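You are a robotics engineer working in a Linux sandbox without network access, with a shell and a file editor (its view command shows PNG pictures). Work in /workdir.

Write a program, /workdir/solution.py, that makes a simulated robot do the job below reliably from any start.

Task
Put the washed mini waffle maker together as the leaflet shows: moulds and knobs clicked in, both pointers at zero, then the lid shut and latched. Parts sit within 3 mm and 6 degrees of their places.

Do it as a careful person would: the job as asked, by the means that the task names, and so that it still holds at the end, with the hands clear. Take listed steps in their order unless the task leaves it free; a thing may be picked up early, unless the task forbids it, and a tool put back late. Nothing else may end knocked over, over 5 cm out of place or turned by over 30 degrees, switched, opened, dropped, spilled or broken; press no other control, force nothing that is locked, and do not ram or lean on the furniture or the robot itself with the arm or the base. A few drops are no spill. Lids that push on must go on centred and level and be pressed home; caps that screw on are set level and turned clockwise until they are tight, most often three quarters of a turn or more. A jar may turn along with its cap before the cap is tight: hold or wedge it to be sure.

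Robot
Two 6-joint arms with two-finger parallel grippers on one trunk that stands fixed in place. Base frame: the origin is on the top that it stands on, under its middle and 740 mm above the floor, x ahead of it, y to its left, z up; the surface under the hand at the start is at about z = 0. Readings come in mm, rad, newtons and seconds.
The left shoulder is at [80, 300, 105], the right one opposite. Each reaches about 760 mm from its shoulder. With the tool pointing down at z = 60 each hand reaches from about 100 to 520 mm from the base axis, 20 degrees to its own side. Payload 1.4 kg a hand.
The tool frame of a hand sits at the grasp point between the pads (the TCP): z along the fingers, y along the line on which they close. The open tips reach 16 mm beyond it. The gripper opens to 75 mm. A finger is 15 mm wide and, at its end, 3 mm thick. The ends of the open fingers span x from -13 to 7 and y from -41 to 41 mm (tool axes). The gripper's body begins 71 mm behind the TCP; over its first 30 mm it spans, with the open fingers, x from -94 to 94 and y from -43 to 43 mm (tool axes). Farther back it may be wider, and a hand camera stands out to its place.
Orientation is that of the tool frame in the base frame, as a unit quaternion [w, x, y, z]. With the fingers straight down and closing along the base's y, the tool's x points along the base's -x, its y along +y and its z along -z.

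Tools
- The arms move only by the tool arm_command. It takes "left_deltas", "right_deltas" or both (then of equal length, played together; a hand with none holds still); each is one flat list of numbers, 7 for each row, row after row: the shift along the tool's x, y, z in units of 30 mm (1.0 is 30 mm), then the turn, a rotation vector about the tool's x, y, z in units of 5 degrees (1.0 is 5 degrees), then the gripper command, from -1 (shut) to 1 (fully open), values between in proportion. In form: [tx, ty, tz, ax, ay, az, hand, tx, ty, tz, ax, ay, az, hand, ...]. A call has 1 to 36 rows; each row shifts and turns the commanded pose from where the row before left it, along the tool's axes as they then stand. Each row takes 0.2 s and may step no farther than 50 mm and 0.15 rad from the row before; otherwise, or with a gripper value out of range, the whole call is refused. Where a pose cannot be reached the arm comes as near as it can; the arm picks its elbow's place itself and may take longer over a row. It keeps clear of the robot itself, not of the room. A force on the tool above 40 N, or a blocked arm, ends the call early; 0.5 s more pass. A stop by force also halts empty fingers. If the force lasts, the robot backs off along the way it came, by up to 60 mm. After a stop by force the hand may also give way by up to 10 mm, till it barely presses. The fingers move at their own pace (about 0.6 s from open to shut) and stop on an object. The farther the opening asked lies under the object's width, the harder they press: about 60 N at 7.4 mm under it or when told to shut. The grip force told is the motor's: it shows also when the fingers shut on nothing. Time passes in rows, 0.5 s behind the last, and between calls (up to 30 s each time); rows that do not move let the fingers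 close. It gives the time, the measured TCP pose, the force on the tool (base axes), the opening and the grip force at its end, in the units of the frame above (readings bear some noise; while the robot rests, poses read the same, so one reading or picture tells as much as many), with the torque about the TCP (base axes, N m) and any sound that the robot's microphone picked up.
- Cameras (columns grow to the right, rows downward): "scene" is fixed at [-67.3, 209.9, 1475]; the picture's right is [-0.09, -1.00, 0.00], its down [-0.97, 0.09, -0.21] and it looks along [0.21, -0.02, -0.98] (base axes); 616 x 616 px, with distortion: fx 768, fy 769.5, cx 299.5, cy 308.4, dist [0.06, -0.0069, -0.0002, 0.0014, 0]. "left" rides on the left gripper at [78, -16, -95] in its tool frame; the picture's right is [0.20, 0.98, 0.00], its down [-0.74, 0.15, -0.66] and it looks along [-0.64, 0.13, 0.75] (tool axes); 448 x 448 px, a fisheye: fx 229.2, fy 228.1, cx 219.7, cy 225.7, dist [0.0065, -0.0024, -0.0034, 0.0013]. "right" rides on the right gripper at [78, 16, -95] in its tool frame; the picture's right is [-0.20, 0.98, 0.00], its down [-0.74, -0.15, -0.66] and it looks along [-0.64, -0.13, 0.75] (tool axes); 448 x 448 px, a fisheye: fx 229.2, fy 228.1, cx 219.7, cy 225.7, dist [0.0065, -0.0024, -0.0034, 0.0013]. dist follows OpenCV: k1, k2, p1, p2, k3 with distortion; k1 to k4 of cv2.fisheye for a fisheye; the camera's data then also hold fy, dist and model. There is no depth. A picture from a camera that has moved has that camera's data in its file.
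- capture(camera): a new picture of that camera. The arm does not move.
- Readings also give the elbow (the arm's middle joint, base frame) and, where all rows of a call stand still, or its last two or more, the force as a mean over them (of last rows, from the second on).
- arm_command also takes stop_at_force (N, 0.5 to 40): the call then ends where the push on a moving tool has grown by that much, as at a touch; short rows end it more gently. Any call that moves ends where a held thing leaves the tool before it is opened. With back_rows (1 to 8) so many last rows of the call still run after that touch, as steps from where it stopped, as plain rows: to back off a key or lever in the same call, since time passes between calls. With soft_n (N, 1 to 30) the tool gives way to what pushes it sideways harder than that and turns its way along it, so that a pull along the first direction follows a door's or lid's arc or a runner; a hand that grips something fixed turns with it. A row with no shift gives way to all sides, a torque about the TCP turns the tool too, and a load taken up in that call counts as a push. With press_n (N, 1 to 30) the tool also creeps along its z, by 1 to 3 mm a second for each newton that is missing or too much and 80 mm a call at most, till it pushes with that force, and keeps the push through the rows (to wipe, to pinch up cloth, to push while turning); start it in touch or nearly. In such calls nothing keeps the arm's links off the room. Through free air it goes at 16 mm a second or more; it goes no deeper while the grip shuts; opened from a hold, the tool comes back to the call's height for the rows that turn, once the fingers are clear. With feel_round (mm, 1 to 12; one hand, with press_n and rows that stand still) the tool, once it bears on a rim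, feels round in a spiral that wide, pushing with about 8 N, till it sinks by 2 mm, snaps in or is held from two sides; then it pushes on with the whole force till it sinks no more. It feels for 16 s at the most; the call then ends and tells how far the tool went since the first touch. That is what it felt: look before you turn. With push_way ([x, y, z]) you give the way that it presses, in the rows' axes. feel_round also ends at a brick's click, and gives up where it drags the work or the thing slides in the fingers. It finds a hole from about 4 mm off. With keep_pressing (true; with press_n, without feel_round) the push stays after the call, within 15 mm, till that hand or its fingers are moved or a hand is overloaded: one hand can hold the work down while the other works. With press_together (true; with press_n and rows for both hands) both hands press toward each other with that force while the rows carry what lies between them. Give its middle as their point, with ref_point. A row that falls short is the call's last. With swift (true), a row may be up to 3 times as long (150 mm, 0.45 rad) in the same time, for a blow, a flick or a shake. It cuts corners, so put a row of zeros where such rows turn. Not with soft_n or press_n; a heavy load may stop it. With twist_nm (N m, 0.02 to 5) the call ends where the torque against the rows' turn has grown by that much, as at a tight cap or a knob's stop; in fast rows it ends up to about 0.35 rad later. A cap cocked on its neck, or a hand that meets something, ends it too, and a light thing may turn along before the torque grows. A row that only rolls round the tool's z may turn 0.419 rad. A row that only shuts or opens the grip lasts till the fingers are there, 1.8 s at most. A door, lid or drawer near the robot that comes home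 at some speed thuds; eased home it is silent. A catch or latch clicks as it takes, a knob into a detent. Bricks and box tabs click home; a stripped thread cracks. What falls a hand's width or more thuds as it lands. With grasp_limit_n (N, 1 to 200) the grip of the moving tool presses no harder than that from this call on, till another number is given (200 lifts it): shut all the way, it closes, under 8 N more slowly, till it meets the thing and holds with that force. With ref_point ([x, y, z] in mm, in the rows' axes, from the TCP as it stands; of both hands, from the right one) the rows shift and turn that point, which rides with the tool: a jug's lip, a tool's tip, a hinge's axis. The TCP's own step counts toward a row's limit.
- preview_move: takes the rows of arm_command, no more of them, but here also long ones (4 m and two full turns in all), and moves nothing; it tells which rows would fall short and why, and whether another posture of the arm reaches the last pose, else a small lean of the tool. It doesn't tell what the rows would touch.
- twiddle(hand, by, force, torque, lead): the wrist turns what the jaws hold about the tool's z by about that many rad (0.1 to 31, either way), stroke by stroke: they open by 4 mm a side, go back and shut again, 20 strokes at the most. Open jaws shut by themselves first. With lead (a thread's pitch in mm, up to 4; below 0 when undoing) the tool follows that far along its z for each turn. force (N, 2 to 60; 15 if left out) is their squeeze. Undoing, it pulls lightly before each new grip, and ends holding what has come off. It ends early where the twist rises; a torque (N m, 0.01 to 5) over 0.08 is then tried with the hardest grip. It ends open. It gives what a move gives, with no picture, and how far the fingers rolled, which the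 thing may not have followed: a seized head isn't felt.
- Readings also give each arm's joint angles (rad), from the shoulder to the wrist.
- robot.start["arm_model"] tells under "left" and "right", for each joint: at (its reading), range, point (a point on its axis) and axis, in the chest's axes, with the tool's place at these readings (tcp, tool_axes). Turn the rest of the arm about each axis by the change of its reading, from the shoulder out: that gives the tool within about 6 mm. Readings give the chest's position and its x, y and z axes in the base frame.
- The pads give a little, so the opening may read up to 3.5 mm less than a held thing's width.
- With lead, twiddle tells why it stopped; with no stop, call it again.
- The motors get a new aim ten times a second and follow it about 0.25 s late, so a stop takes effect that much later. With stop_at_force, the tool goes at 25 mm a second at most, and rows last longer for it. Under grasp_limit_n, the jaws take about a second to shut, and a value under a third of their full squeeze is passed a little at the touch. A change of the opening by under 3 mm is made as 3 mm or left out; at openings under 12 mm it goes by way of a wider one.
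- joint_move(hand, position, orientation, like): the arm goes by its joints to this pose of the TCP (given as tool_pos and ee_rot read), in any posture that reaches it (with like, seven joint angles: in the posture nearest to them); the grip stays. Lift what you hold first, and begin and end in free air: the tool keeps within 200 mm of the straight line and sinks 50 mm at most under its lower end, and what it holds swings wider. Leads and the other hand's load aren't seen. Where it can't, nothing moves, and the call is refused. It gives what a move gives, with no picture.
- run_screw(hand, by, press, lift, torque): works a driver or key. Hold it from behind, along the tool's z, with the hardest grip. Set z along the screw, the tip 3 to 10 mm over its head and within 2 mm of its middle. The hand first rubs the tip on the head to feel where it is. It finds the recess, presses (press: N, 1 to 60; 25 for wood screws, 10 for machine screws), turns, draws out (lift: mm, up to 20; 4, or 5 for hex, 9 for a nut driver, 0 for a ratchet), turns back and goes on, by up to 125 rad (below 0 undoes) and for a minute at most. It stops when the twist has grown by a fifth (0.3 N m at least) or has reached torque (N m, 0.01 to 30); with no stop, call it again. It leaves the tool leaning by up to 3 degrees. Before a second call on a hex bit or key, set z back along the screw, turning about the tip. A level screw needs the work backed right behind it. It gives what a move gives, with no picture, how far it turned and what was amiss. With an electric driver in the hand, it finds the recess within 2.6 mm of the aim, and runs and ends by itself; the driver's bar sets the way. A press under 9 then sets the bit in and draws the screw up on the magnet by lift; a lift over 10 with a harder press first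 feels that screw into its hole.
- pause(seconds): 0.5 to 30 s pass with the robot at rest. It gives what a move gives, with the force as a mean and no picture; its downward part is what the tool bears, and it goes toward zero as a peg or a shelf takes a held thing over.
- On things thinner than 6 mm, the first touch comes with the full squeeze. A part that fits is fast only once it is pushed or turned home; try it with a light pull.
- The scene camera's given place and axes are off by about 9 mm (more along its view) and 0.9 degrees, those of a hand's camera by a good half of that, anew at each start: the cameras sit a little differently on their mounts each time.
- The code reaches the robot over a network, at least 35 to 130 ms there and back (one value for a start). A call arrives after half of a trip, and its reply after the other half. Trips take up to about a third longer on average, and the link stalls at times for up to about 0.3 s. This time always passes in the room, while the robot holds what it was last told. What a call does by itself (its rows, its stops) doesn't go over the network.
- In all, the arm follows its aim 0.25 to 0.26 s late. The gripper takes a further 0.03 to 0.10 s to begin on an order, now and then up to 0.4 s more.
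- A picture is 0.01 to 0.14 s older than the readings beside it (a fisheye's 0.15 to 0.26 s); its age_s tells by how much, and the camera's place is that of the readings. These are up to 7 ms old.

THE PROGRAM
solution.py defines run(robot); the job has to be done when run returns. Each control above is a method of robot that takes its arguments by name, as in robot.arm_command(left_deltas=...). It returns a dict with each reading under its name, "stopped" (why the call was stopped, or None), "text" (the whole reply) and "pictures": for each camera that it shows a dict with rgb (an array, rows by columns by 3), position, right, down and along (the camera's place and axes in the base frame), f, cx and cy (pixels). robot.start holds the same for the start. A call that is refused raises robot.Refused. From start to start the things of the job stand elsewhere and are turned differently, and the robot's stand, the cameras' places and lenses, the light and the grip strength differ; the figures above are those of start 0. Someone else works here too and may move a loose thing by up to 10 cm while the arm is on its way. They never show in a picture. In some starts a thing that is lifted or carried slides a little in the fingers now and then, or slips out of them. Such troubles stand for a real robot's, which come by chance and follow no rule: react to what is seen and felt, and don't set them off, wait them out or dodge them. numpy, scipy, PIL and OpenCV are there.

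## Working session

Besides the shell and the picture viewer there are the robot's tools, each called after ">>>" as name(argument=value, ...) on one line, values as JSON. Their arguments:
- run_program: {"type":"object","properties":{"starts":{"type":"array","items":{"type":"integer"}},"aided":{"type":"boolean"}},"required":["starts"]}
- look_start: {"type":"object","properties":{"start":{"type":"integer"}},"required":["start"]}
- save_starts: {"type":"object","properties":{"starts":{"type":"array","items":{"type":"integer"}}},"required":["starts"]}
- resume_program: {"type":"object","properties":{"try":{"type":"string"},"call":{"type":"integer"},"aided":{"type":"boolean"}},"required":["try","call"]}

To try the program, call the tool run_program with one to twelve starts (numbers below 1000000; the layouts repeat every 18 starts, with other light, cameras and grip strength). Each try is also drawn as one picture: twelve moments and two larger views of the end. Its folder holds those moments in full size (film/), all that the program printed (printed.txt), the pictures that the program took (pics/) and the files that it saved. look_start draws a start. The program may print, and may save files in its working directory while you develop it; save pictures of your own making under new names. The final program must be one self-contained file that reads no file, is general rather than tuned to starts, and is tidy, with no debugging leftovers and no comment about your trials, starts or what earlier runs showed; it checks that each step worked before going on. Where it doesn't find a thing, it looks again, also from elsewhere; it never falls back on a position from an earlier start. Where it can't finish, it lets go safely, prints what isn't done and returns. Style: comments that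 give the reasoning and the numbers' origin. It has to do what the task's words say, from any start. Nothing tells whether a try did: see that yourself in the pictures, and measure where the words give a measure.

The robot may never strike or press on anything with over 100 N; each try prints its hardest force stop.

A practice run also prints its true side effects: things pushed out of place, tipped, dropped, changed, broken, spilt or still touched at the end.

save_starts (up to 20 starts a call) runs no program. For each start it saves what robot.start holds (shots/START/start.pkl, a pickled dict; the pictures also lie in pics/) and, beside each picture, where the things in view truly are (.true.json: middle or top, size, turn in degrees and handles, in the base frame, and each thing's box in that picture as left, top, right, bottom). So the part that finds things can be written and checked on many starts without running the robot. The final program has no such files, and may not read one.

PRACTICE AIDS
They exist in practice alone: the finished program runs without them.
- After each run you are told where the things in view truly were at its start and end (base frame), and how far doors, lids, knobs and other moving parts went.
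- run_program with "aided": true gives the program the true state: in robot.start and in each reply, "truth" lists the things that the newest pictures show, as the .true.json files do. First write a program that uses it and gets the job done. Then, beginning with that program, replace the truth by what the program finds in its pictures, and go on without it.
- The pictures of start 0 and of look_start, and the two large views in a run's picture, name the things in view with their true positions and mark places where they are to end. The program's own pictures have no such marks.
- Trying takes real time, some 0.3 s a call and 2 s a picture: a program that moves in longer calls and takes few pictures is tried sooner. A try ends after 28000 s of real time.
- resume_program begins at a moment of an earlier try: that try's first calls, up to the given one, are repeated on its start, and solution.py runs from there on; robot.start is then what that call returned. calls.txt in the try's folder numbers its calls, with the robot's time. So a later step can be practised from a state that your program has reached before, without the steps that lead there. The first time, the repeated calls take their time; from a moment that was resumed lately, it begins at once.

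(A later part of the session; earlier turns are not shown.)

```bash
cd /workdir; cat src/20_arm.py; cat src/60_room.py
```

```text
# --------------------------------------------------------------------------- the arm

JOINTS = [0, 1, 3, 4, 5, 6]     # the readings list seven angles; the third is not a joint
# Friction lets each joint rest up to this far behind its command (rad). A joint that is always
# eased in from the same side lags by the same amount, so the tool repeats to about 0.5 mm.
DEAD_BAND = np.array([0.006, 0.024, 0.013, 0.019, 0.016, 0.016])
BACK_OFF = np.array([0.020, 0.060, 0.045, 0.050, 0.045, 0.045])     # where the easing begins
EASE = (0.6, 0.3, 0.13, 0.05, 0.015, 0.0)
NEAR = 165.0                # this close to the foot, the shoulder hardly lifts the tool any more
STRAIGHT_ELBOW = 0.42       # rad; the arm is stretched out at 0.24
BENT_ELBOW = 0.85           # with less, the force readings grow so unsteady that they stop the arm in free air
# The robot keeps these points of the hand (x, y, z) so far from the axis of the shoulder's housing,
# which stands 34 mm ahead of the foot's axis between z = 52 and 122 (measured with preview_move).
GUARDED = np.array([(74, -16, -92, 55), (-77, 29, -79, 73), (-65, -24, -77, 72), (-13, 40, -63, 58),
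                    (-10, -43, -72, 54), (-3, -21, -16, 60), (-3, 21, -16, 60)], float)
MOUNT = frame(rot(np.radians([-34.4, -28.0, 74.8])), (78, -16, -95.5))     # the camera on the tool, as specified


class Kinematics:
    """The arm as its motors see it, from robot.start["arm_model"]."""

    def __init__(self, model, chest):
        self.rest = np.array(model["at"])[JOINTS]
        self.limits = np.array(model["range"])[JOINTS]
        self.limits[2, 0] = STRAIGHT_ELBOW
        self.points = np.array(model["point"])[JOINTS] + chest
        axes = np.array(model["axis"])[JOINTS]
        self.axes = axes / np.linalg.norm(axes, axis=1, keepdims=True)
        u, _, vt = np.linalg.svd(np.array(model["tool_axes"]).T)
        self.tool = frame(u @ vt, np.array(model["tcp"]) + chest)

    def chain(self, q):
        """The tool's pose, and each joint's axis with a point on it."""
        turn, place = np.eye(3), np.zeros(3)
        axes, points = np.zeros((6, 3)), np.zeros((6, 3))
        for i in range(6):
            axes[i], points[i] = turn @ self.axes[i], turn @ self.points[i] + place
            turn = turn @ rot(self.axes[i] * (q[i] - self.rest[i]))
            place = points[i] - turn @ self.points[i]
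        return frame(turn, place) @ self.tool, axes, points

    def forward(self, q, jacobian=False):
        pose, axes, points = self.chain(q)
        if jacobian:
            return pose, np.vstack([np.cross(axes, pose[:3, 3] - points).T, axes.T])
        return pose

    def inverse(self, pose, q):
        """Joint angles near q that give the pose, or None."""
        weight = np.array([1, 1, 1, 200, 200, 200.0])       # 200 mm: the wrist's length
        for _ in range(25):
            now, jacobian = self.forward(q, True)
            turn = Rotation.from_matrix(pose[:3, :3] @ now[:3, :3].T).as_rotvec()
            error = np.r_[pose[:3, 3] - now[:3, 3], turn] * weight
            if np.abs(error).max() < 0.01:
                return q
            jacobian *= weight[:, None]
            step = np.linalg.solve(jacobian.T @ jacobian + 4 * np.eye(6), jacobian.T @ error)
            q = q + step * min(1.0, 0.4 / np.abs(step).max())
            q[2] = max(q[2], 0.27)                          # keep the elbow up
        return None

    def room(self, q):
        """Least distance of a joint from its limit (rad)."""
        return min((q - self.limits[:, 0]).min(), (self.limits[:, 1] - q).min())


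class Arm:
    """The left arm with its gripper and camera.

    The motors' readings are off by a constant for each joint and a small lean of the base, and
    the camera is off on its mount. These are measured from pictures; every pose that goes in or
    out of this class is a true one.
    """

    def __init__(self, robot):
        self.robot = robot
        self.kin = Kinematics(robot.start["arm_model"]["left"], np.array(robot.start["chest position"]))
        self.foot = self.kin.points[0, :2]
        self.offsets, self.base, self.mount = np.zeros(6), np.eye(4), MOUNT
        self.sag = np.zeros(6)              # what the joints lag by beyond DEAD_BAND
        self.opening, self.snaps, self.clicks = 75.0, 0, 0
        self.q = self.kin.rest
        self.aim = self.q_aim = None        # the command, which rows are relative to
        self.cut_short = False              # whether the robot has altered the command
        self.snags = []                     # poses that have been tried in vain
        self.read(robot.start)

    # ---- model

    def model(self, q):
        return self.base @ self.kin.forward(q + self.offsets)

    @property
    def pose(self):
        return self.model(self.q)

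    def joints(self, pose, margin=0.07):
        """Joint angles for a true pose, or None. The margin leaves room for BACK_OFF."""
        guess = self.kin.rest.copy()
        way = pose[:2, 3] - self.foot
        guess[0] = -np.arctan2(way[1], way[0])
        guess[5] = np.radians(wrap(np.degrees(guess[0] + np.arctan2(-pose[0, 1], pose[1, 1]))))
        q = self.kin.inverse(inv(self.base) @ pose, guess)
        if q is None or self.kin.room(q - self.offsets) < margin:
            return None
        return q - self.offsets

    def leeway(self, q):
        """How far the hand is from the zone round the shoulder that the robot bars it from."""
        x, y, z = carry(spin(z=np.degrees(q[0])) @ shift(*-self.foot) @ self.kin.forward(q), GUARDED[:, :3]).T
        return (np.linalg.norm([x - 34, y, z - np.clip(z, 52, 122)], axis=0) - GUARDED[:, 3]).min()

    def outward(self, pose):
        """The level direction from the foot to a pose, and how far the pose lies inside 170 mm from the foot."""
        way = np.r_[pose[:2, 3] - self.foot, 0]
        return way / np.linalg.norm(way), max(170 - np.linalg.norm(way), 0)

    def lifters(self, q):
        """The two joints that lower the tool onto q: shoulder and elbow, or elbow and wrist near the foot."""
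        return [2, 3] if np.linalg.norm(self.kin.forward(q)[:2, 3] - self.foot) < NEAR else [1, 2]

    def sides(self, q):
        """The way that each joint turns as it is eased in to q. The lifters turn against each other."""
        sides = np.ones(6)
        sides[self.lifters(q)[1]] = -1
        return sides

    def backed(self, q):
        return q - self.sides(q) * BACK_OFF

    def above(self, q, height):
        """Joint angles that lie this high over q and from which the lifters alone bring the tool
        straight down to q."""
        joints = self.lifters(q)
        for _ in range(4):
            pose, jacobian = self.kin.forward(q + self.offsets, True)
            first, second = (pose[:2, 3] - self.foot) @ jacobian[:2, joints]
            step = np.zeros(6)
            step[joints] = -1, np.clip(first / second, 0, 0.6 if joints[0] == 1 else 2)
            q = q + step * height / 4 / (jacobian[2] @ step)
        return q

    # ---- calls to the robot

    def call(self, control, **arguments):
        try:
            return self.read(getattr(self.robot, control)(**arguments))
        except self.robot.Refused as refusal:
            raise Trouble("the robot refused a move: %s" % refusal)

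    def read(self, reply):
        w, x, y, z = reply["left_ee_rot"]
        self.reading = frame(Rotation.from_quat([x, y, z, w]).as_matrix(), reply["left_tool_pos"])
        angles = np.array(reply["left_joint angles"])[JOINTS]
        q = self.kin.inverse(self.reading, angles)      # the tool's place is the steadier reading
        self.q = angles if q is None else q
        self.width = reply["left_gripper_width"]
        self.force = np.array(reply["left_wrist_force"])
        heard = reply.get("text", "").partition("heard:")[2].partition("\n")[0]
        self.snaps += "snap" in heard
        self.clicks += "click" in heard
        return reply

    def sync(self):
        """Make the command known again: stops and presses move it. Needs free air.
        Close to its shoulder the robot refuses this, so the hand then draws outward first."""
        for _ in range(5):
            q = np.clip(self.q, self.kin.limits[:, 0] + 0.01, self.kin.limits[:, 1] - 0.01)
            self.aim, self.q_aim, self.cut_short = self.kin.forward(q), q, False
            x, y, z, w = Rotation.from_matrix(self.aim[:3, :3]).as_quat()
            try:
                return self.call("joint_move", hand="left", position=self.aim[:3, 3].tolist(),
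                                 orientation=[float(w), float(x), float(y), float(z)])
            except Trouble:
                self.slide(self.outward(self.pose)[0] * 15 + [0, 0, 8], 2)
        raise Trouble("the robot finds no way for the arm")

    def send(self, steps, **options):
        """Play steps, each a shift and a rotation vector in the tool's axes, with the present opening."""
        grip = np.clip(self.opening / 37.5 - 1, -1, 1)
        rows = [[*step[:3] / 30, *np.degrees(step[3:]) / 5, grip] for step in steps]
        for i in range(0, len(rows), 36):
            reply = self.call("arm_command", left_deltas=np.ravel(rows[i:i + 36]).tolist(), **options)
            self.cut_short |= "out of reach" in reply["text"]
            if reply["stopped"]:
                self.aim, self.q_aim = self.reading, self.q
                break
        return reply

    def play(self, path, **options):
        """Command a list of joint angles, a row for each, or more where the step is long."""
        steps = []
        for q in path:
            q = np.clip(q, self.kin.limits[:, 0] + 0.005, self.kin.limits[:, 1] - 0.005)
            six = to_six(inv(self.aim) @ self.kin.forward(q))
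            count = int(max(np.linalg.norm(six[:3]) / 42, np.linalg.norm(six[3:]) / 0.13)) + 1
            for between in np.linspace(self.q_aim, q, count + 1)[1:]:
                pose = self.kin.forward(between)
                steps.append(to_six(inv(self.aim) @ pose))
                self.aim = pose
            self.q_aim = q
        return self.send(steps, **options)

    def move(self, path, **options):
        """Play a path through free air."""
        reply = self.play(path, **options)
        if reply["stopped"]:
            raise Trouble("the arm was stopped: %s" % reply["stopped"])
        if self.cut_short:
            self.sync()
        return reply

    def grip(self, opening, rows=3, **options):
        self.opening = opening
        return self.send(np.zeros((rows, 6)), **options)

    # ---- moves

    def line(self, start, goal, step=12.0):
        """Joint path along a straight line between two true poses."""
        six = to_six(inv(start) @ goal)
        count = int(max(np.linalg.norm(six[:3]) / step, np.linalg.norm(six[3:]) / 0.1)) + 1
        path = [self.joints(start @ from_six(six * (i + 1) / count), 0.0) for i in range(count)]
        return [q for q in path if q is not None]

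    def raised(self, q, height):
        """q lifted to at least this height; where the wrist is at its limit the tool tips up.
        Near the foot the way slants outward, away from the shoulder, once it is over the parts."""
        pose = self.model(q)
        if pose[2, 3] >= height:
            return q
        way, inside = self.outward(pose)
        lifted = shift(*way[:2] * np.clip(2 * (height - max(pose[2, 3], 44)), 0, inside), height - pose[2, 3]) @ pose
        high = self.kin.inverse(inv(self.base) @ lifted, q + self.offsets)
        if high is not None and self.kin.room(high - self.offsets) > 0.01:
            return high - self.offsets
        if not inside:
            return self.above(q, height - pose[2, 3])
        for share in np.r_[np.linspace(0.2, 1, 5), 1]:      # by the three big joints alone
            miss = (pose + share * (lifted - pose) - self.model(q))[:3, 3]
            q = q + np.r_[np.linalg.solve(self.kin.forward(q + self.offsets, True)[1][:3, :3], miss), 0, 0, 0]
        return q

    def column(self, q, height):
        """Path from q straight up to the height."""
        return [q] + [self.raised(q, level) for level in np.arange(height, self.model(q)[2, 3], -15.0)[::-1]]

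    def across(self, stations, height):
        """Path through these joint angles that nowhere sinks under the height."""
        return [self.raised(q, height) for a, b in zip(stations, stations[1:])
                for q in np.linspace(a, b, int(np.abs(b - a).max() / 0.09) + 2)[1:]]

    def settle(self, q, tolerance=np.inf, path=None):
        """Come to rest at q from its sides, learning the sag until the tool is within tolerance.
        The path, if any, leads to where the easing begins."""
        back = self.backed(q)
        for attempt in range(5):
            if attempt or path is None:
                path = [(self.q_aim + back) / 2]
            goal = q + self.sag + self.sides(q) * DEAD_BAND
            self.move(path + [back, back] + [goal + (back - goal) * e for e in EASE])
            miss = np.linalg.norm(self.pose[:3, 3] - self.model(q)[:3, 3])
            if miss > 25:
                raise Trouble("the hand stays %.0f mm from its aim" % miss)
            self.sag = np.clip(self.sag + 0.7 * (q - self.q), -0.02, 0.02)
            if miss < tolerance * (1 + attempt / 4):
                return
            if miss > 8:        # more than friction accounts for
                self.sync()

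    def descend(self, q):
        """From a settled pose given by above(), go down to q: the other joints stay stuck."""
        start, goal, joints = self.q_aim.copy(), self.q_aim.copy(), self.lifters(q)
        goal[joints] = (q + self.sag + self.sides(q) * DEAD_BAND)[joints]
        return self.play([goal + (start - goal) * e for e in (0.85, 0.65, 0.45) + EASE[1:]])

    def follow(self, path, slack, most=30.0, force=None):
        """Go along a joint path under a load; yields after each call how far the tool trails (mm).
        The soft wrist gives way to the load, so the three big joints put the command ahead by what
        the tool trailed, up to most. While it trails by more than slack, a point is tried again."""
        lead, last = np.zeros(3), self.q
        for i, q in enumerate(path):
            friction, last = DEAD_BAND * np.tanh((q - last) / 0.004), q
            jacobian = self.kin.forward(q + self.offsets, True)[1]
            options = {} if force is None else {"grasp_limit_n": float(force[i])}
            for _ in range(3):
                goal = q + self.sag + friction + np.r_[np.linalg.solve(jacobian[:3, :3], lead), 0, 0, 0]
                self.move(list(np.linspace(self.q_aim, goal, 4)[1:]), **options)
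                trail = self.model(q)[:3, 3] - self.pose[:3, 3]
                lead = 0.95 * lead + 0.7 * trail
                lead *= min(1, most / np.linalg.norm(lead))
                yield np.linalg.norm(trail)
                if np.linalg.norm(trail) < slack:
                    break

    def creep(self, way, turn):
        """Shift the tool by a few millimetres in the level, or turn it by a few degrees about the vertical.
        Only the foot's joint and the wrist's pitch and roll move, which leaves the height alone.
        Their command runs ahead, step by step, till friction gives and the readings follow."""
        start, joints = self.pose, [0, 3, 5]
        weight = np.array([1, 1, 40.0])         # 40 mm: a part's corner
        jacobian = self.kin.forward(self.q + self.offsets, True)[1][np.ix_([0, 1, 5], joints)] * weight[:, None]
        wanted = np.r_[way, np.radians(turn)] * weight
        for _ in range(10):
            left = wanted - np.r_[(self.pose - start)[:2, 3], np.radians(yaw_of(self.pose @ inv(start)))] * weight
            note("    creep", left, self.pose[2, 3] - start[2, 3])
            if left @ wanted < 0.15 * wanted @ wanted:
                return
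            step = np.zeros(6)
            step[joints] = np.linalg.solve(jacobian, left * min(1, 2.5 / np.linalg.norm(left)))
            self.move([self.q_aim + step] * 2)

    def slide(self, way, rows=1, **options):
        """Shift the command by way (base axes), in so many rows."""
        return self.send([np.r_[self.pose[:3, :3].T @ way / rows, 0, 0, 0]] * rows, **options)

    def press(self, force, way=(0, 0, 0), rows=5):
        """Bear straight down with the force, while the command shifts by way."""
        down = self.pose[:3, :3].T @ [0, 0, -1]
        return self.slide(np.array(way, float), rows, press_n=force, push_way=down.tolist())

    def press_home(self):
        """Press ever harder till something snaps, which takes up to 25 N; returns whether it did."""
        snaps = self.snaps
        for force in (12, 20, 25, 30):
            if self.snaps == snaps:
                self.press(force)
                note("  press", force, self.pose[:3, 3], np.degrees(self.pose[:2, 2]), self.snaps - snaps)
        for _ in range(3):      # under the push, the fingers would shoot down as they open
            self.press(3)
            note("    eased", self.force)
            if self.force[2] < 14:      # the joints' friction alone reads up to that
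                break
        return self.snaps > snaps

    def rise(self, height):
        """Lift by this much. After a press the command lies deep below the tool, so it is raised
        in steps until the readings follow. The way slants outward near the foot and inward far from it."""
        goal = self.pose[2, 3] + height
        for _ in range(14):
            if self.pose[2, 3] > goal:
                break
            way, inside = self.outward(self.pose)
            slant = min(inside, 20) - 20 * (self.q[2] < BENT_ELBOW)
            self.slide(way * slant * (self.pose[2, 3] > 40) + [0, 0, 16], 2)
        self.sync()

    def look(self):
        return View(self, self.robot.capture(camera="left")["pictures"]["left"])

# --------------------------------------------------------------------------- the room
# The hand as points with a radius, in the tool's axes. The radii hold a margin that grows with the
# distance from the fingertips, which is all that the camera guides.

# Sections of a finger: z, x of its sloping front edge (the back edge is at 7), thickness, margin.
SECTIONS = np.array([(-64, -85, 28, 5), (-47, -85, 28, 5), (-35, -51, 19, 4), (-24, -41, 14, 3), (-12, -30, 8, 2),
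                     (-3, -21, 6, 1), (6, -13, 4.5, 0), (16, -3, 3, 0)])
FINGER = np.array([(x, y, z, margin) for z in np.r_[16:-30:-5, -35, -41, -47, -64]
                   for front, thick, margin in [[np.interp(z, SECTIONS[:, 0], column) for column in SECTIONS.T[1:]]]
                   for x in np.linspace(front, 7, int((7 - front) / (8 + 2 * margin)) + 2) for y in (0, thick)])
PALM = np.array([(x, y, z, 6) for x in (-94, -60, -26, 8) for y in (-43, 0, 43) for z in (-62, -82)] +
                [(-44, 0, z, 36) for z in (-100, -130, -160)] +         # the roll joint's housing
                [(85, -16, -95, 23), (50, -16, -95, 18)])               # the camera and its stalk
TABLE = solid(np.eye(4), (-900, 900), (-900, 900), (-99, 0))
WALL_ROOM = 158.0           # from the maker's middle: what the hand needs to ease the lid home
MOST_PULL = 38.0            # the maker may not end 50 mm from where it stood


def hinged(angle):
    """How the lid has moved, in the maker's frame, when it is raised by this angle (180 is shut)."""
    return HINGE @ spin(x=-angle) @ inv(HINGE)


def arm_points(arm, q, opening):
    """Points (x, y, z, radius) of the hand and of the wrist, whose motor stands out 90 mm."""
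    pose, axes, points = arm.kin.chain(q + arm.offsets)
    finger = FINGER + [0, opening / 2, 0, 0]
    hand = np.vstack([finger, finger * [1, -1, 1, 1], PALM])
    middle = points[5] + axes[5] * ((points[4] - points[5]) @ axes[5])
    ring = [middle + 90 * axes[4] + 32 * (np.cos(a) * axes[3] + np.sin(a) * np.cross(axes[4], axes[3]))
            for a in np.arange(8) * np.pi / 4]
    places = np.vstack([carry(pose, hand[:, :3]), ring, points[3], (points[2] + points[3]) / 2])
    return np.column_stack([carry(arm.base, places), np.r_[hand[:, 3], [6] * 8, 48, 40]])


class Room:
    """What is known of the surroundings, to keep the arm clear of them."""

    def __init__(self, foot):
        self.maker, self.lid = None, 0.0
        self.loose, self.seated = [], []        # in the base frame and in the maker's
        self.rightmost = np.inf                 # right of all parts lie other people's things
        self.gap = None                         # the middle of the gap between the leaflets
        self.wall = None                        # y of the side wall
        self.pulled = 0.0                       # how far the maker has been drawn from it
        # The robot's mast, the right arm at rest, and the plate and the housing of the left arm's foot.
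        self.fixed = [solid(np.eye(4), (-50, 50), (-50, 50), (0, 400), 50),
                      solid(shift(y=-foot[1]), (0, 500), (-60, 60), (90, 450)),
                      solid(shift(*foot), (-35, 35), (-100, 100), (0, 5)),
                      solid(shift(*foot), (-40, 40), (-40, 40), (0, 110), 40)]

    def add_wall(self, y, slope):
        self.wall = y
        self.fixed.append(solid(flat(self.maker[0, 3], y, np.degrees(slope)), (-900, 900), (-2, 300), (0, 900)))

    def add_leaflets(self, x, left_end, right_start):
        """Two leaflets on deep stands, in one plane with a gap between."""
        self.gap = np.array([x, (left_end + right_start) / 2])
        for ys in ((left_end - 4, 900), (-900, right_start + 4)):
            self.fixed.append(solid(shift(x) @ spin(y=LEAN), (-5, 250), ys, (-140, 305)))

    def maker_solids(self, lid=None):
        pose, turned = self.maker, self.maker @ hinged(self.lid if lid is None else lid)
        return [solid(pose, (-151, 104), (-77, 77), (0, 38), 10),           # the base
                solid(pose, (-90, 98), (-105, -78), (20, 56)),              # the hinge
                solid(turned, (-102, 102), (-260.5, -105), (2, 36), 10),
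                solid(turned, (-112, -100), (-198, -169), (29, 35)),        # the lid's tab
                solid(turned, (-21, 21), (-294, -258), (20, 33)),           # its handle
                solid(pose, (-147, -113), (-15, 15), (38, 54))]             # the latch

    def overhangs(self, part):
        """Whether the open lid's tab or handle would catch a part as it is lifted off the table."""
        return not part.on_maker and distances(np.array(self.maker_solids()[3:5]), part.outline() + [0, 0, 30]).min() < 6

    def pull(self):
        """How far the maker may yet be drawn from the wall, to give the hand room."""
        length = min(WALL_ROOM - (self.wall - self.maker[1, 3]), MOST_PULL - self.pulled)
        return length * (length > 5)

    def drawn(self, share=1.0):
        """The maker's pose after this share of the pull, which also squares it to the wall."""
        return shift(y=-share * self.pull()) @ self.maker @ spin(z=-share * max(yaw_of(self.maker), 0) * (self.pull() > 0))

    def in_the_way(self, part):
        """Whether the pull would bring the lid or its handle so near to a part that no finger fits between."""
        solids, rim = np.array(self.maker_solids()), part.outline() + [0, 0, 25]
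        now, *later = (distances(solids, carry(self.maker @ inv(self.drawn(share)), rim)).min() for share in (0, 0.5, 1))
        return not part.on_maker and min(later) < np.clip(now - 3, 5, 18)

    def standing(self):
        """All but the loose parts."""
        if self.maker is None:
            return np.array(self.fixed)
        seated = [part.solid(self.maker @ hinged(self.lid if part.pose[1, 3] < HINGE[1, 3] else 0))
                  for part in self.seated]
        return np.array(self.fixed + self.maker_solids() + seated)

    def things(self, without=None):
        loose = [part.solid() for part in self.loose if part is not without and part.weight > SURE]
        return np.vstack([self.standing(), *loose])

    def solids(self, without=None):
        return np.vstack([TABLE, self.things(without)])


def clearance(arm, q, opening, solids, held=None):
    """Least distance of the arm, and of the part in its fingers, from the solids and from its own
    shoulder, less the margins."""
    points = arm_points(arm, q, opening)
    if held is not None:
        outline = carry(arm.model(q), held.outline())
        points = np.vstack([points, np.column_stack([outline, np.zeros(len(outline))])])
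    return min((distances(solids, points[:, :3]) - points[:, 3]).min(), arm.leeway(q) - 3)
```

```bash
cd /workdir; sed -n 1,110p src/50_parts.py; cat dev/t119.py; cat dev/t116.py; cat dev/h.py; cat dev/x3.py
```

```text
# --------------------------------------------------------------------------- the parts
# A part's frame: origin in the middle of its underside, z up. A trough is long in y, and a knob's
# pointer lies along x, so that each part is in place when it has its seat's frame.

MOULD_FOOT = np.vstack([rectangle(26.8, 26.8, 0, 1, BRIGHTER, 6.5, 6)] +
                       [moved(spin(z=turn) @ shift(20.3, 20.3), circle(6.5, 0, 1, BRIGHTER, 8)[:2])
                        for turn in range(0, 360, 90)])
MOULD_TOP = moved(shift(z=14), MOULD_FOOT)
MOULD_HOLLOW = circle(24.8, 14, 1, BRIGHTER, 36)
MOULD_STUDS = np.vstack([moved(shift(x, y), rectangle(2.2, 2.2, 11.9, 1, DARKER, 0.5))
                         for x in (-18, -6, 6, 18) for y in (-18, -6, 6, 18) if abs(x) + abs(y) < 30])
TROUGH_MOUTH, TROUGH_FOOT = rectangle(9.85, 32.95, 15, 1, BRIGHTER, 3, 4), rectangle(10.7, 33.7, 0, 1, BRIGHTER, 4, 4)
CUP_MOUTH = circle(11.75, 16, 1, BRIGHTER, 24)
KNOB_TOP, KNOB_FOOT = circle(13.15, 17.1, 1, EITHER, 24), circle(13.5, 0, 1, EITHER, 24)
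KNOB_POINTER = np.vstack([edge((1.5, 1.45 * s, 18.2), (12, 1.45 * s, 18.2), (0, s, 0), BRIGHTER, 2.5)
                          for s in (1, -1)])


def mould_marks(eye):
    """A mould is darker than what is round it, and its hollow is darker than its top. From afar the
    studs' tops show only against their near sides."""
    top, wall = MOULD_TOP.copy(), facing(MOULD_TOP, eye)
    top[wall > 0, 9] = EITHER
    studs = (facing(MOULD_STUDS, eye) > 0.25) | (np.linalg.norm(eye) < 210)
    return np.vstack([top[(wall < 0) | (wall > 0.2)], MOULD_FOOT[wall > 0.05], MOULD_HOLLOW, MOULD_STUDS[studs]])


def trough_marks(eye):
    """A trough's walls are dull, but its steel floor may mirror the lamp behind the near rim."""
    mouth = TROUGH_MOUTH.copy()
    mouth[facing(mouth, eye) > 0.1, 9] = EITHER
    return np.vstack([mouth, TROUGH_FOOT[facing(TROUGH_FOOT, eye) > 0.25]])


def knob_marks(eye):
    return np.vstack([KNOB_TOP, KNOB_FOOT[facing(KNOB_FOOT, eye) > 0.2], KNOB_POINTER])


class Kind:
    """A kind of part: half its size in plan, its height, the turn after which it looks the same
    (0 if round), its marks as seen from an eye, and whether it clicks into its seat."""

    def __init__(self, name, half, height, period, marks, clicks):
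        self.name, self.half, self.height, self.period = name, np.array(half), height, period
        self.marks, self.clicks = marks, clicks
        self.round = period in (0, 360)
        self.rounding = half[0] if self.round else 3.0
        # The others are of steel 1.1 mm thick, whose rim may mirror something dark and so widen the mouth.
        self.rims = (0.0,) if clicks else (0.0, 1.1)


MOULD = Kind("mould", (27, 27), 14, 90, mould_marks, True)
TROUGH = Kind("drip trough", (11, 34), 15, 180, trough_marks, False)
CUP = Kind("corner cup", (13, 13), 16, 0, lambda eye: CUP_MOUTH, False)
HEAT = Kind("heat knob", (13.5, 13.5), 18, 360, knob_marks, True)
TIMER = Kind("timer knob", (13.5, 13.5), 18, 360, knob_marks, True)
RIM_LINES = {TROUGH: rectangle(10.4, 33.4, 15, 1, LINE, 2, 2), CUP: circle(12.4, 16, 1, LINE, 48)}

SURE = 0.55                 # a part's weight from half its marks at 170 mm, or all at 340 mm


class Part:
    """A part at a pose; its weight says how well it has been seen there, its peak how well at the best."""

    def __init__(self, kind, pose, weight=0.0):
        self.kind, self.pose, self.weight, self.peak = kind, pose, weight, weight

    @property
    def on_maker(self):
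        return self.pose[2, 3] > 20

    def solid(self, base=np.eye(4), grow=0.0):
        x, y = self.kind.half + grow
        return solid(base @ self.pose, (-x, x), (-y, y), (0, self.kind.height + grow), self.kind.rounding + grow)

    def outline(self):
        """Points round its underside."""
        if self.kind.round:
            return carry(self.pose, circle(self.kind.half[0], 0, 1, 0, 12)[:, :3])
        return carry(self.pose, rectangle(*self.kind.half, 0, 1, 0, -1, 7)[:, :3])


def part_sight(view, camera, kind, pose, solids=(), rim=0.0):
    local = inv(pose) @ camera
    marks = kind.marks(local[:3, 3]).copy()
    marks[:, :3] += rim * marks[:, 6:9] * (marks[:, 2:3] > 5)
    return view, camera, marks[view.shows(local, marks[:, :3]) & ~hidden(solids, camera[:3, 3], carry(pose, marks[:, :3]))]


def fit_part(view, kind, guess, solids=(), reaches=(5, 3, 2, 2), sink=1.5):
    """Fit a part that stands level; sink is the doubt (mm) about the height that it stands at."""
    camera = view.camera
    spread = (8, 8, sink, 0.3, 0.3, 10 if kind.period else 0.1)
    return max((Fit(lambda pose: [part_sight(view, camera, kind, pose, solids, rim)], guess, spread, reaches)
                for rim in kind.rims), key=lambda fit: fit.count)


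def lies(kind):
    """The ways in which a steel part may lie, in its seat's frame: first flat in it; then off to a side,
    with one edge up on the rim; and farther off, flat on the rim, which stands 4 mm over the seat's floor."""
    poses = [np.eye(4)]
    for heading in range(0, 360, 30 if kind.round else 90):
        span = 2 * kind.half[int(heading % 180 == 90)]
        ways = [shift(off, 0, 2) @ spin(y=-np.degrees(4.3 / (span - off))) for off in (1.2, 2.2, 3.2)]
        poses += [spin(z=heading) @ way @ spin(z=-heading) for way in ways + [shift(off, 0, 4) for off in (4, 5.5, 7)]]
    return np.array(poses)


def rim_light(view, camera, kind, poses):
from w import *
np.set_printoptions(precision=1,suppress=True,linewidth=200)
R=Run('045_start125')
v=R[47]; j=v.job; arm,room=j.arm,j.room
room.loose=[p for p in room.loose if p.kind is not MOULD]; S=room.solids()
p=Part(MOULD,flat(*arm.foot,-31.8)@flat(709,0,10),1.0)
for h in pokes(p,-31.8):
    q=arm.joints(h.pose,0.1)
    if q is None or np.linalg.norm((h.pose@TIP)[:2,3]-arm.foot)>696: continue
    P=arm_points(arm,q,0); d=np.array([distances(s[None],P[:,:3])-P[:,3] for s in S]); a,b=np.unravel_index(d.argmin(),d.shape)
    print(np.degrees(np.arccos(-h.pose[2,2])).round(),q*57.3,d.min().round(1),a,b-len(P),P[b],posture_cost(arm,h.pose,0,S))
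from w import *
np.set_printoptions(precision=1,suppress=True,linewidth=200)
R=Run('045_start125')
v=R[47]; j=v.job; arm,room=j.arm,j.room; seat=SEATS[7][1]
room.loose=[p for p in room.loose if p.kind is not MOULD]
for r in (690,700,709,720,730):
    p=Part(MOULD,flat(*arm.foot,-31.8)@flat(r,0,10),1.0)
    H=holds(arm,room,p); d=plan_drag(arm,room,p,lambda there: plan_move(arm,room,there,seat,p).grip is not None)
    print(r,len(H),[(int(np.degrees(np.arccos(-h.pose[2,2])).round()),int(h.cost),float(arm.joints(h.pose)[5].round(1))) for h in H[:6]],d and d[1])
"""dev harness: records pictures, notes and resumable states"""
import sys,pickle,time,traceback,inspect; sys.path.insert(0,'/workdir')
import core
from core import *
np.set_printoptions(precision=1,suppress=True,linewidth=200)
Part.peak=1.0; Arm.snags=[]; Arm.sag=np.zeros(6); Room.pulled=0.0; Job.releases=0
def getkind(n): return {k.name:k for k in (MOULD,TROUGH,CUP,HEAT,TIMER)}[n]
Kind.__reduce__=lambda s:(getkind,(s.name,))
SEEN=set()
class Count:
    def __init__(s,r,n=0): s.r=r; s.n=n; s.start=r.start; s.Refused=r.Refused; s.truth=None
    def __getattr__(s,k):
        f=getattr(s.r,k)
        def g(**a):
            s.n+=1; out=f(**a)
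            if out.get('truth'): s.truth=out['truth']
            if k=='capture': s.pic=out['pictures'][a['camera']]
            if out.get('stopped'): note('  STOP',out['stopped'][:120])
            h=[l for l in out['text'].split('\n') if 'heard' in l and 'snap' not in l]
            if h: note('  SOUND',h)
            odd=[l for l in out['text'].split('\n') if l and ':' not in l[:26] and l[:20] not in SEEN]
            for l in odd: SEEN.add(l[:20]); note('  TEXT',k,l[:200])
            return out
        return g
LOG=[]; NOTES=open('notes.txt','w'); J=None
def fmt(w): return '%.2f'%w if isinstance(w,(float,np.floating)) else ('('+' '.join(map(fmt,w))+')' if isinstance(w,tuple) else str(w))
def note(*w): print(J.arm.robot.n if J else 0,'p%d'%(len(LOG)-1),*map(fmt,w),file=NOTES,flush=True)
core.note=note
_read=Arm.read
def read(s,r): s.reply=r; return _read(s,r)
Arm.read=read
def state(j):
    r=j.arm.robot; j.arm.robot=None; rep=j.arm.reply; j.arm.reply={k:v for k,v in rep.items() if k!='pictures'}
    try: return pickle.dumps(j)
    finally: j.arm.robot=r
_look=Arm.look
def look(s):
    v=_look(s); LOG.append((inspect.stack()[1].function+'<'+inspect.stack()[2].function,s.robot.pic,state(J),s.robot.truth)); return v
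Arm.look=look
def mark(j,tag):
    open('s%d.pkl'%j.arm.robot.n,'wb').write(state(j)); note('STATE',tag,'t',j.arm.reply.get('t'))
def start(robot,resume=None):
    global J
    if resume:
        J=pickle.load(open('/workdir/runs/%s/s%d.pkl'%resume,'rb')); J.arm.robot=Count(robot,resume[1])
    else: J=Job(Count(robot))
    return J
def session(robot,body,resume=None):
    j=start(robot,resume); t0=time.time()
    try: body(j)
    except Exception: print(traceback.format_exc()[-700:])
    pickle.dump(LOG,open('log.pkl','wb')); print('real %.0f cpu %.0f pics %d'%(time.time()-t0,time.process_time(),len(LOG)))
_inst=Job.install
def inst(j,k,*s): _inst(j,k,*s); mark(j,k.name)
Job.install=inst
def whole(j):
    try:
        if j.room.maker is None: j.explore(); mark(j,'x')
        if not j.room.lid: j.assemble(); mark(j,'all')
        j.close(); mark(j,'closed')
        T=tool_down((0,0,0),82,50); c=carry(T,j.arm.mount[:3,3]); T=shift(*(np.array([-122,-85,125])-c))@T
        q=j.arm.joints(j.room.maker@T)
        if q is not None and clearance(j.arm,q,75,j.room.solids())>0: j.arm.opening=75; j.go(q); j.arm.look()
    except Trouble as t: print('Stopped:',t)
    j.withdraw(); print('undone',j.undone())
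from h import *
def tr(j,part,tag):
    T=j.arm.robot.truth or []; T=T['things'] if isinstance(T,dict) else T
    c=(j.room.maker@part.pose)[:2,3]; P=[t for t in T if t['name']==part.kind.name and t['centre'][2]>30]
    m=[t['yaw'] for t in T if t['name']=='mini waffle maker']
    if not P: return note('  TRUE',tag,'none')
    t=min(P,key=lambda t:np.hypot(*(np.array(t['centre'][:2])-c))); note('  TRUE',tag,t['centre'],'tilt',t['tilt'],'yaw',t['yaw'],m)
_l,_r,_p=Job.lie_of,Job.reading_of,Job.put
def lie_of(j,p): o=_l(j,p); tr(j,p,'lie %s'%(None if o is None else o[:3,3])); return o
def reading_of(j,p): o=_r(j,p); tr(j,p,'reading %.1f'%o); return o
Job.lie_of,Job.reading_of=lie_of,reading_of
_a=Job.assemble
def assemble(j):
    _a(j); j.arm.robot.capture(camera='scene'); T=j.arm.robot.truth or []; T=T['things'] if isinstance(T,dict) else T
    for t in T:
        if t['centre'][2]>25: note('  FINAL',t['name'],t['centre'],'tilt',t['tilt'],'yaw',t['yaw'])
Job.assemble=assemble
```

```bash
cd /workdir; cat dev/w.py; cat dev/t81.py
```

```text
"""offline access to harness logs"""
import sys,os; sys.path.insert(0,'/workdir/dev'); os.environ.setdefault('OMP_NUM_THREADS','1')
_d=os.getcwd(); os.chdir('/tmp'); import h; os.chdir(_d)
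from u import *
import core
core.note=lambda *w: print(*map(h.fmt,w))
_Part=core.Part; core.Part.peak=1.0; core.Arm.snags=[]; core.Arm.sag=np.zeros(6); core.Room.pulled=0.0
class Run:
    def __init__(s,name): s.L=pickle.load(open(f'/workdir/runs/{name}/log.pkl','rb')); s.name=name
    def __len__(s): return len(s.L)
    def __getitem__(s,i):
        tag,pic,st,tr=s.L[i]; j=pickle.loads(st); v=View(j.arm,pic); v.tag=tag; v.truth=tr; v.job=j; return v
def sheet(run,ix,cols=4,size=340,half=None):
    R=Run(run) if isinstance(run,str) else run; ims=[]
    for i in ix:
        v=R[i]; im=cv2.resize(draw(v,k=1),(size,size)) if half is None else crop(v,v.arm.mount,np.array([0,0,25.]),half,size)
        cv2.putText(im,'%d %s'%(i,v.tag),(3,14),0,.45,(0,255,255)); ims.append(im)
    save('/workdir/v/a.png',ims,cols)
if __name__=='__main__':
    sheet(sys.argv[1],[int(a) for a in sys.argv[5:]],int(sys.argv[2]),int(sys.argv[3]),int(sys.argv[4]) or None)
from t43 import *
import time
def work(n):
    arm,room=setup(n); out='%d: '%n; t0=time.time()
    room.wall=room.maker[1,3]+WALL; room.fixed=room.fixed[:4]; room.add_wall(room.wall,0); room.add_leaflets(room.maker[0,3]+150,100,-120)
    room.loose=[p for p in room.loose if p.kind is not MOULD]; room.seated=[Part(k,s) for k,s in SEATS[:8]]
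    def aside(p,good):
        nonlocal out
        d=plan_drag(arm,room,p,good); r=polar(arm,p.pose[:3,3])[0]; kind=p.kind
        if d is None:
            H=[] if room.overhangs(p) else holds(arm,room,p,True)
            s=H and free_spot(arm,room,Part(kind,inv(H[0].pose)@H[0].squared),38)
            if H and s is not None: out+='%s r%.0f LIFT c%.0f; '%(kind.name[:4],r,H[0].cost); p.pose=s@inv(H[0].pose)@H[0].squared
            else: out+='%s r%.0f NONE; '%(kind.name[:4],r); return False
        else: h=d[0]; out+='%s r%.0f drag %.0f op %.0f w %s lean %.0f c%.0f; '%(kind.name[:4],r,np.linalg.norm(d[1]),h.opening,h.width,np.degrees(np.arccos(-h.pose[2,2])),h.cost); p.pose=shift(*d[1])@h.squared
        return True
    for kind,seat in SEATS[8:]:
        if cramped(arm,room,kind,seat):
            out+='CRAMPED(%s) '%kind.name[:4]
            for p in [p for p in room.loose if room.in_the_way(p)]: out+='way '; aside(p,lambda t:True)
            L=room.pull(); room.maker=room.drawn(); room.pulled+=L
        handle=room.maker@shift(y=-295); tried=[]; done=False
        for _ in range(6):
            parts=sorted((p for p in room.loose if p.kind is kind and p not in tried),key=lambda p:(gap(p.pose,handle)>70,abs(polar(arm,p.pose[:3,3])[0]-330)))
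            if not parts: out+='(no %s) '%kind.name[:4]; done=True; break
            p=next((p for p in parts if plan_move(arm,room,p,seat,p).grip is not None),parts[0])
            pl=plan_move(arm,room,p,seat,p)
            if pl.grip is not None: room.loose.remove(p); room.seated.append(Part(kind,pl.goal)); done=True; break
            if not aside(p,lambda t: plan_move(arm,room,t,seat,p).grip is not None): tried.append(p)
        if not done: out+='FAIL '; break
    return out+' t%.0f'%(time.time()-t0)
WALL=125
if __name__=='__main__':
    for o in mp.Pool(2).map(work,[int(a) for a in sys.argv[1:]] or range(18),1): print(o)
```

```bash
cd /workdir; ls runs | tail -8; for r in runs/045_start127 runs/045_start136; do echo $r; grep -E "drag|hold|left|came down|TROUBLE" $r/notes.txt | sed -n 1,70p | grep -B3 -A12 "hold mould" | cut -c1-110 | head -48; done
```

```text
044_start129
044_start130
044_start131
044_start132
045_start125
045_start126
045_start127
045_start136
runs/045_start127
114 p27   came down [-1.2  0.7 -0.8] [1, 2]
141 p31   came down [-1.6 -0.5 -1.2] [1, 2]
163 p34 drag [-40.    0.5   0. ]
163 p34 hold mould [421.2  85.5] 0 None lean 0.00 cost 6.94
168 p35   came down [-1.5 -0.   4.5] [1, 2]
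168 p35   left 40.00 14.48 [-8.4  5.5  0.4]
169 p35   left 15.18 14.00 [ 8.4 -1.5  7. ]
170 p35   left -1.90 14.12 [ 7.9 -1.6  6.2]
182 p37   came down [-1.1  0.7  0.9] [1, 2]
201 p40 drag [-89.8   6.2   0. ]
201 p40 hold mould [528.9 -15.9] 0 None lean 18.00 cost 25.91
206 p41   came down [-1.7  0.4  3.4] [1, 2]
206 p41   left 90.00 13.42 [-8.   6.2 -1. ]
207 p41   left 52.53 12.77 [ 7.8 -4.9  4.9]
208 p41   left -2.99 11.63 [ 6.6 -4.   5. ]
223 p43   came down [-1.4  0.9  0.2] [1, 2]
245 p46 drag [-150.6  115.9    0. ]
245 p46 hold mould [ 597.2 -113.5] 0 None lean 54.00 cost 80.10
250 p47   came down [ 0.6 -1.3  7. ] [1, 2]
250 p47   left 190.00 17.17 [-7.5  4.9  0.4]
251 p47   left 150.27 2.64 [ 7.9 -5.5  1.8]
252 p47   left 96.42 1.33 [ 5.6 -6.3  1.8]
253 p47   left 39.17 -0.26 [ 6.7 -4.7  2.4]
254 p47   left 0.23 -0.91 [ 5.8 -5.3  1.8]
270 p51 drag [-151.   115.3    0. ]
270 p51 hold mould [ 595.3 -108.5] 0 None lean 42.00 cost 74.78
276 p52   came down [ 0.3 -0.8  4.5] [1, 2]
276 p52   left 190.00 14.63 [-7.6  9.  -0.3]
277 p52   left 148.75 13.54 [ 6.8 -5.2  3.7]
278 p52   left 88.84 -1.16 [ 6.4 -5.   1. ]
279 p52   left 34.89 -2.71 [ 6.7 -4.1  1.7]
280 p52   left 2.28 -3.61 [ 6.7 -4.7  0.8]
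296 p56 drag [-131.4   99.8    0. ]
296 p56 hold mould [581.3 -95.8] 0 None lean 36.00 cost 65.65
302 p57   came down [-1.   0.1  4.7] [1, 2]
302 p57   left 165.00 14.70 [-7.1  6.6  0.4]
303 p57   left 127.08 13.53 [ 6.9 -5.8  3.7]
304 p57   left 70.30 12.13 [ 5.7 -4.4  4.1]
305 p57   left 11.89 10.95 [ 5.7 -3.8  3.2]
306 p57   left 1.42 10.74 [ 5.4 -3.9  3.4]
321 p59   came down [-3.7  2.3 -0.1] [1, 2]
346 p63   came down [-1.1 -0.8 -0.4] [2, 3]
369 p68   came down [ 0.5 -1.   0.3] [2, 3]
396 p75   came down [-2.   0.5  1.4] [1, 2]
441 p84   came down [-0.5 -0.3  1.2] [1, 2]
465 p89   came down [-0.8  0.3 -0.1] [1, 2]
runs/045_start136
153 p33   TEXT arm_command stopped in row 1 (left hand): the force on the tool passed its limit at 40 N (the r
167 p35   came down [ 1.2 -2.1  0.6] [1, 2]
185 p38 drag [-140.     0.3    0. ]
185 p38 hold mould [583.9  -4. ] 0 None lean 30.00 cost 34.53
191 p39   came down [ 0.6 -0.6  4.6] [1, 2]
191 p39   left 140.00 14.59 [-8.2  6.2  0.2]
192 p39   left 102.06 13.62 [ 8.  -3.5  3.6]
193 p39   left 40.65 12.30 [ 6.7 -3.4  3.6]
194 p39   left -0.19 11.71 [ 6.3 -3.8  3.7]
210 p42   came down [-2.1  1.4  2.1] [1, 2]
228 p45 drag [-149.9  116.8    0. ]
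228 p45 hold mould [ 593.  -115.3] 0 None lean 42.00 cost 76.57
236 p46   came down [-0.  -1.6  5. ] [1, 2]
236 p46   left 190.00 15.03 [-9.2  8.9  0.2]
237 p46   left 142.38 0.41 [ 4.5 -4.3  2.8]
238 p46   left 95.51 -0.75 [ 6.8 -5.6  1.2]
239 p46   left 37.23 -1.91 [ 6.3 -4.8  1.2]
240 p46   left 0.93 -2.64 [ 7.6 -5.   2.3]
256 p50 drag [-150.9  115.4    0. ]
256 p50 hold mould [ 589.8 -105. ] 0 None lean 36.00 cost 74.36
272 p52   came down [-1.4  0.1  4.4] [1, 2]
272 p52   left 190.00 14.41 [-10.    9.3   0.1]
273 p52   left 154.44 13.86 [ 6.7 -5.5  3.8]
274 p52   left 96.39 12.62 [ 6.2 -4.9  3.4]
275 p52   left 37.25 11.63 [ 6.3 -3.4  3.5]
276 p52   left 1.88 10.68 [ 6.1 -4.5  3.6]
290 p54   came down [-1.5  0.8  2. ] [1, 2]
313 p58   came down [-1.1 -0.   1.4] [1, 2]
335 p64 drag [ 46.1 -45.8   0. ]
335 p64 hold drip trough [137.6 222.9] 34.00 22 lean 25.89 cost 74.67
338 p65 TROUBLE the drip trough is not seen under the hand
358 p70   came down [-0.9  0.5  1.3] [1, 2]
```

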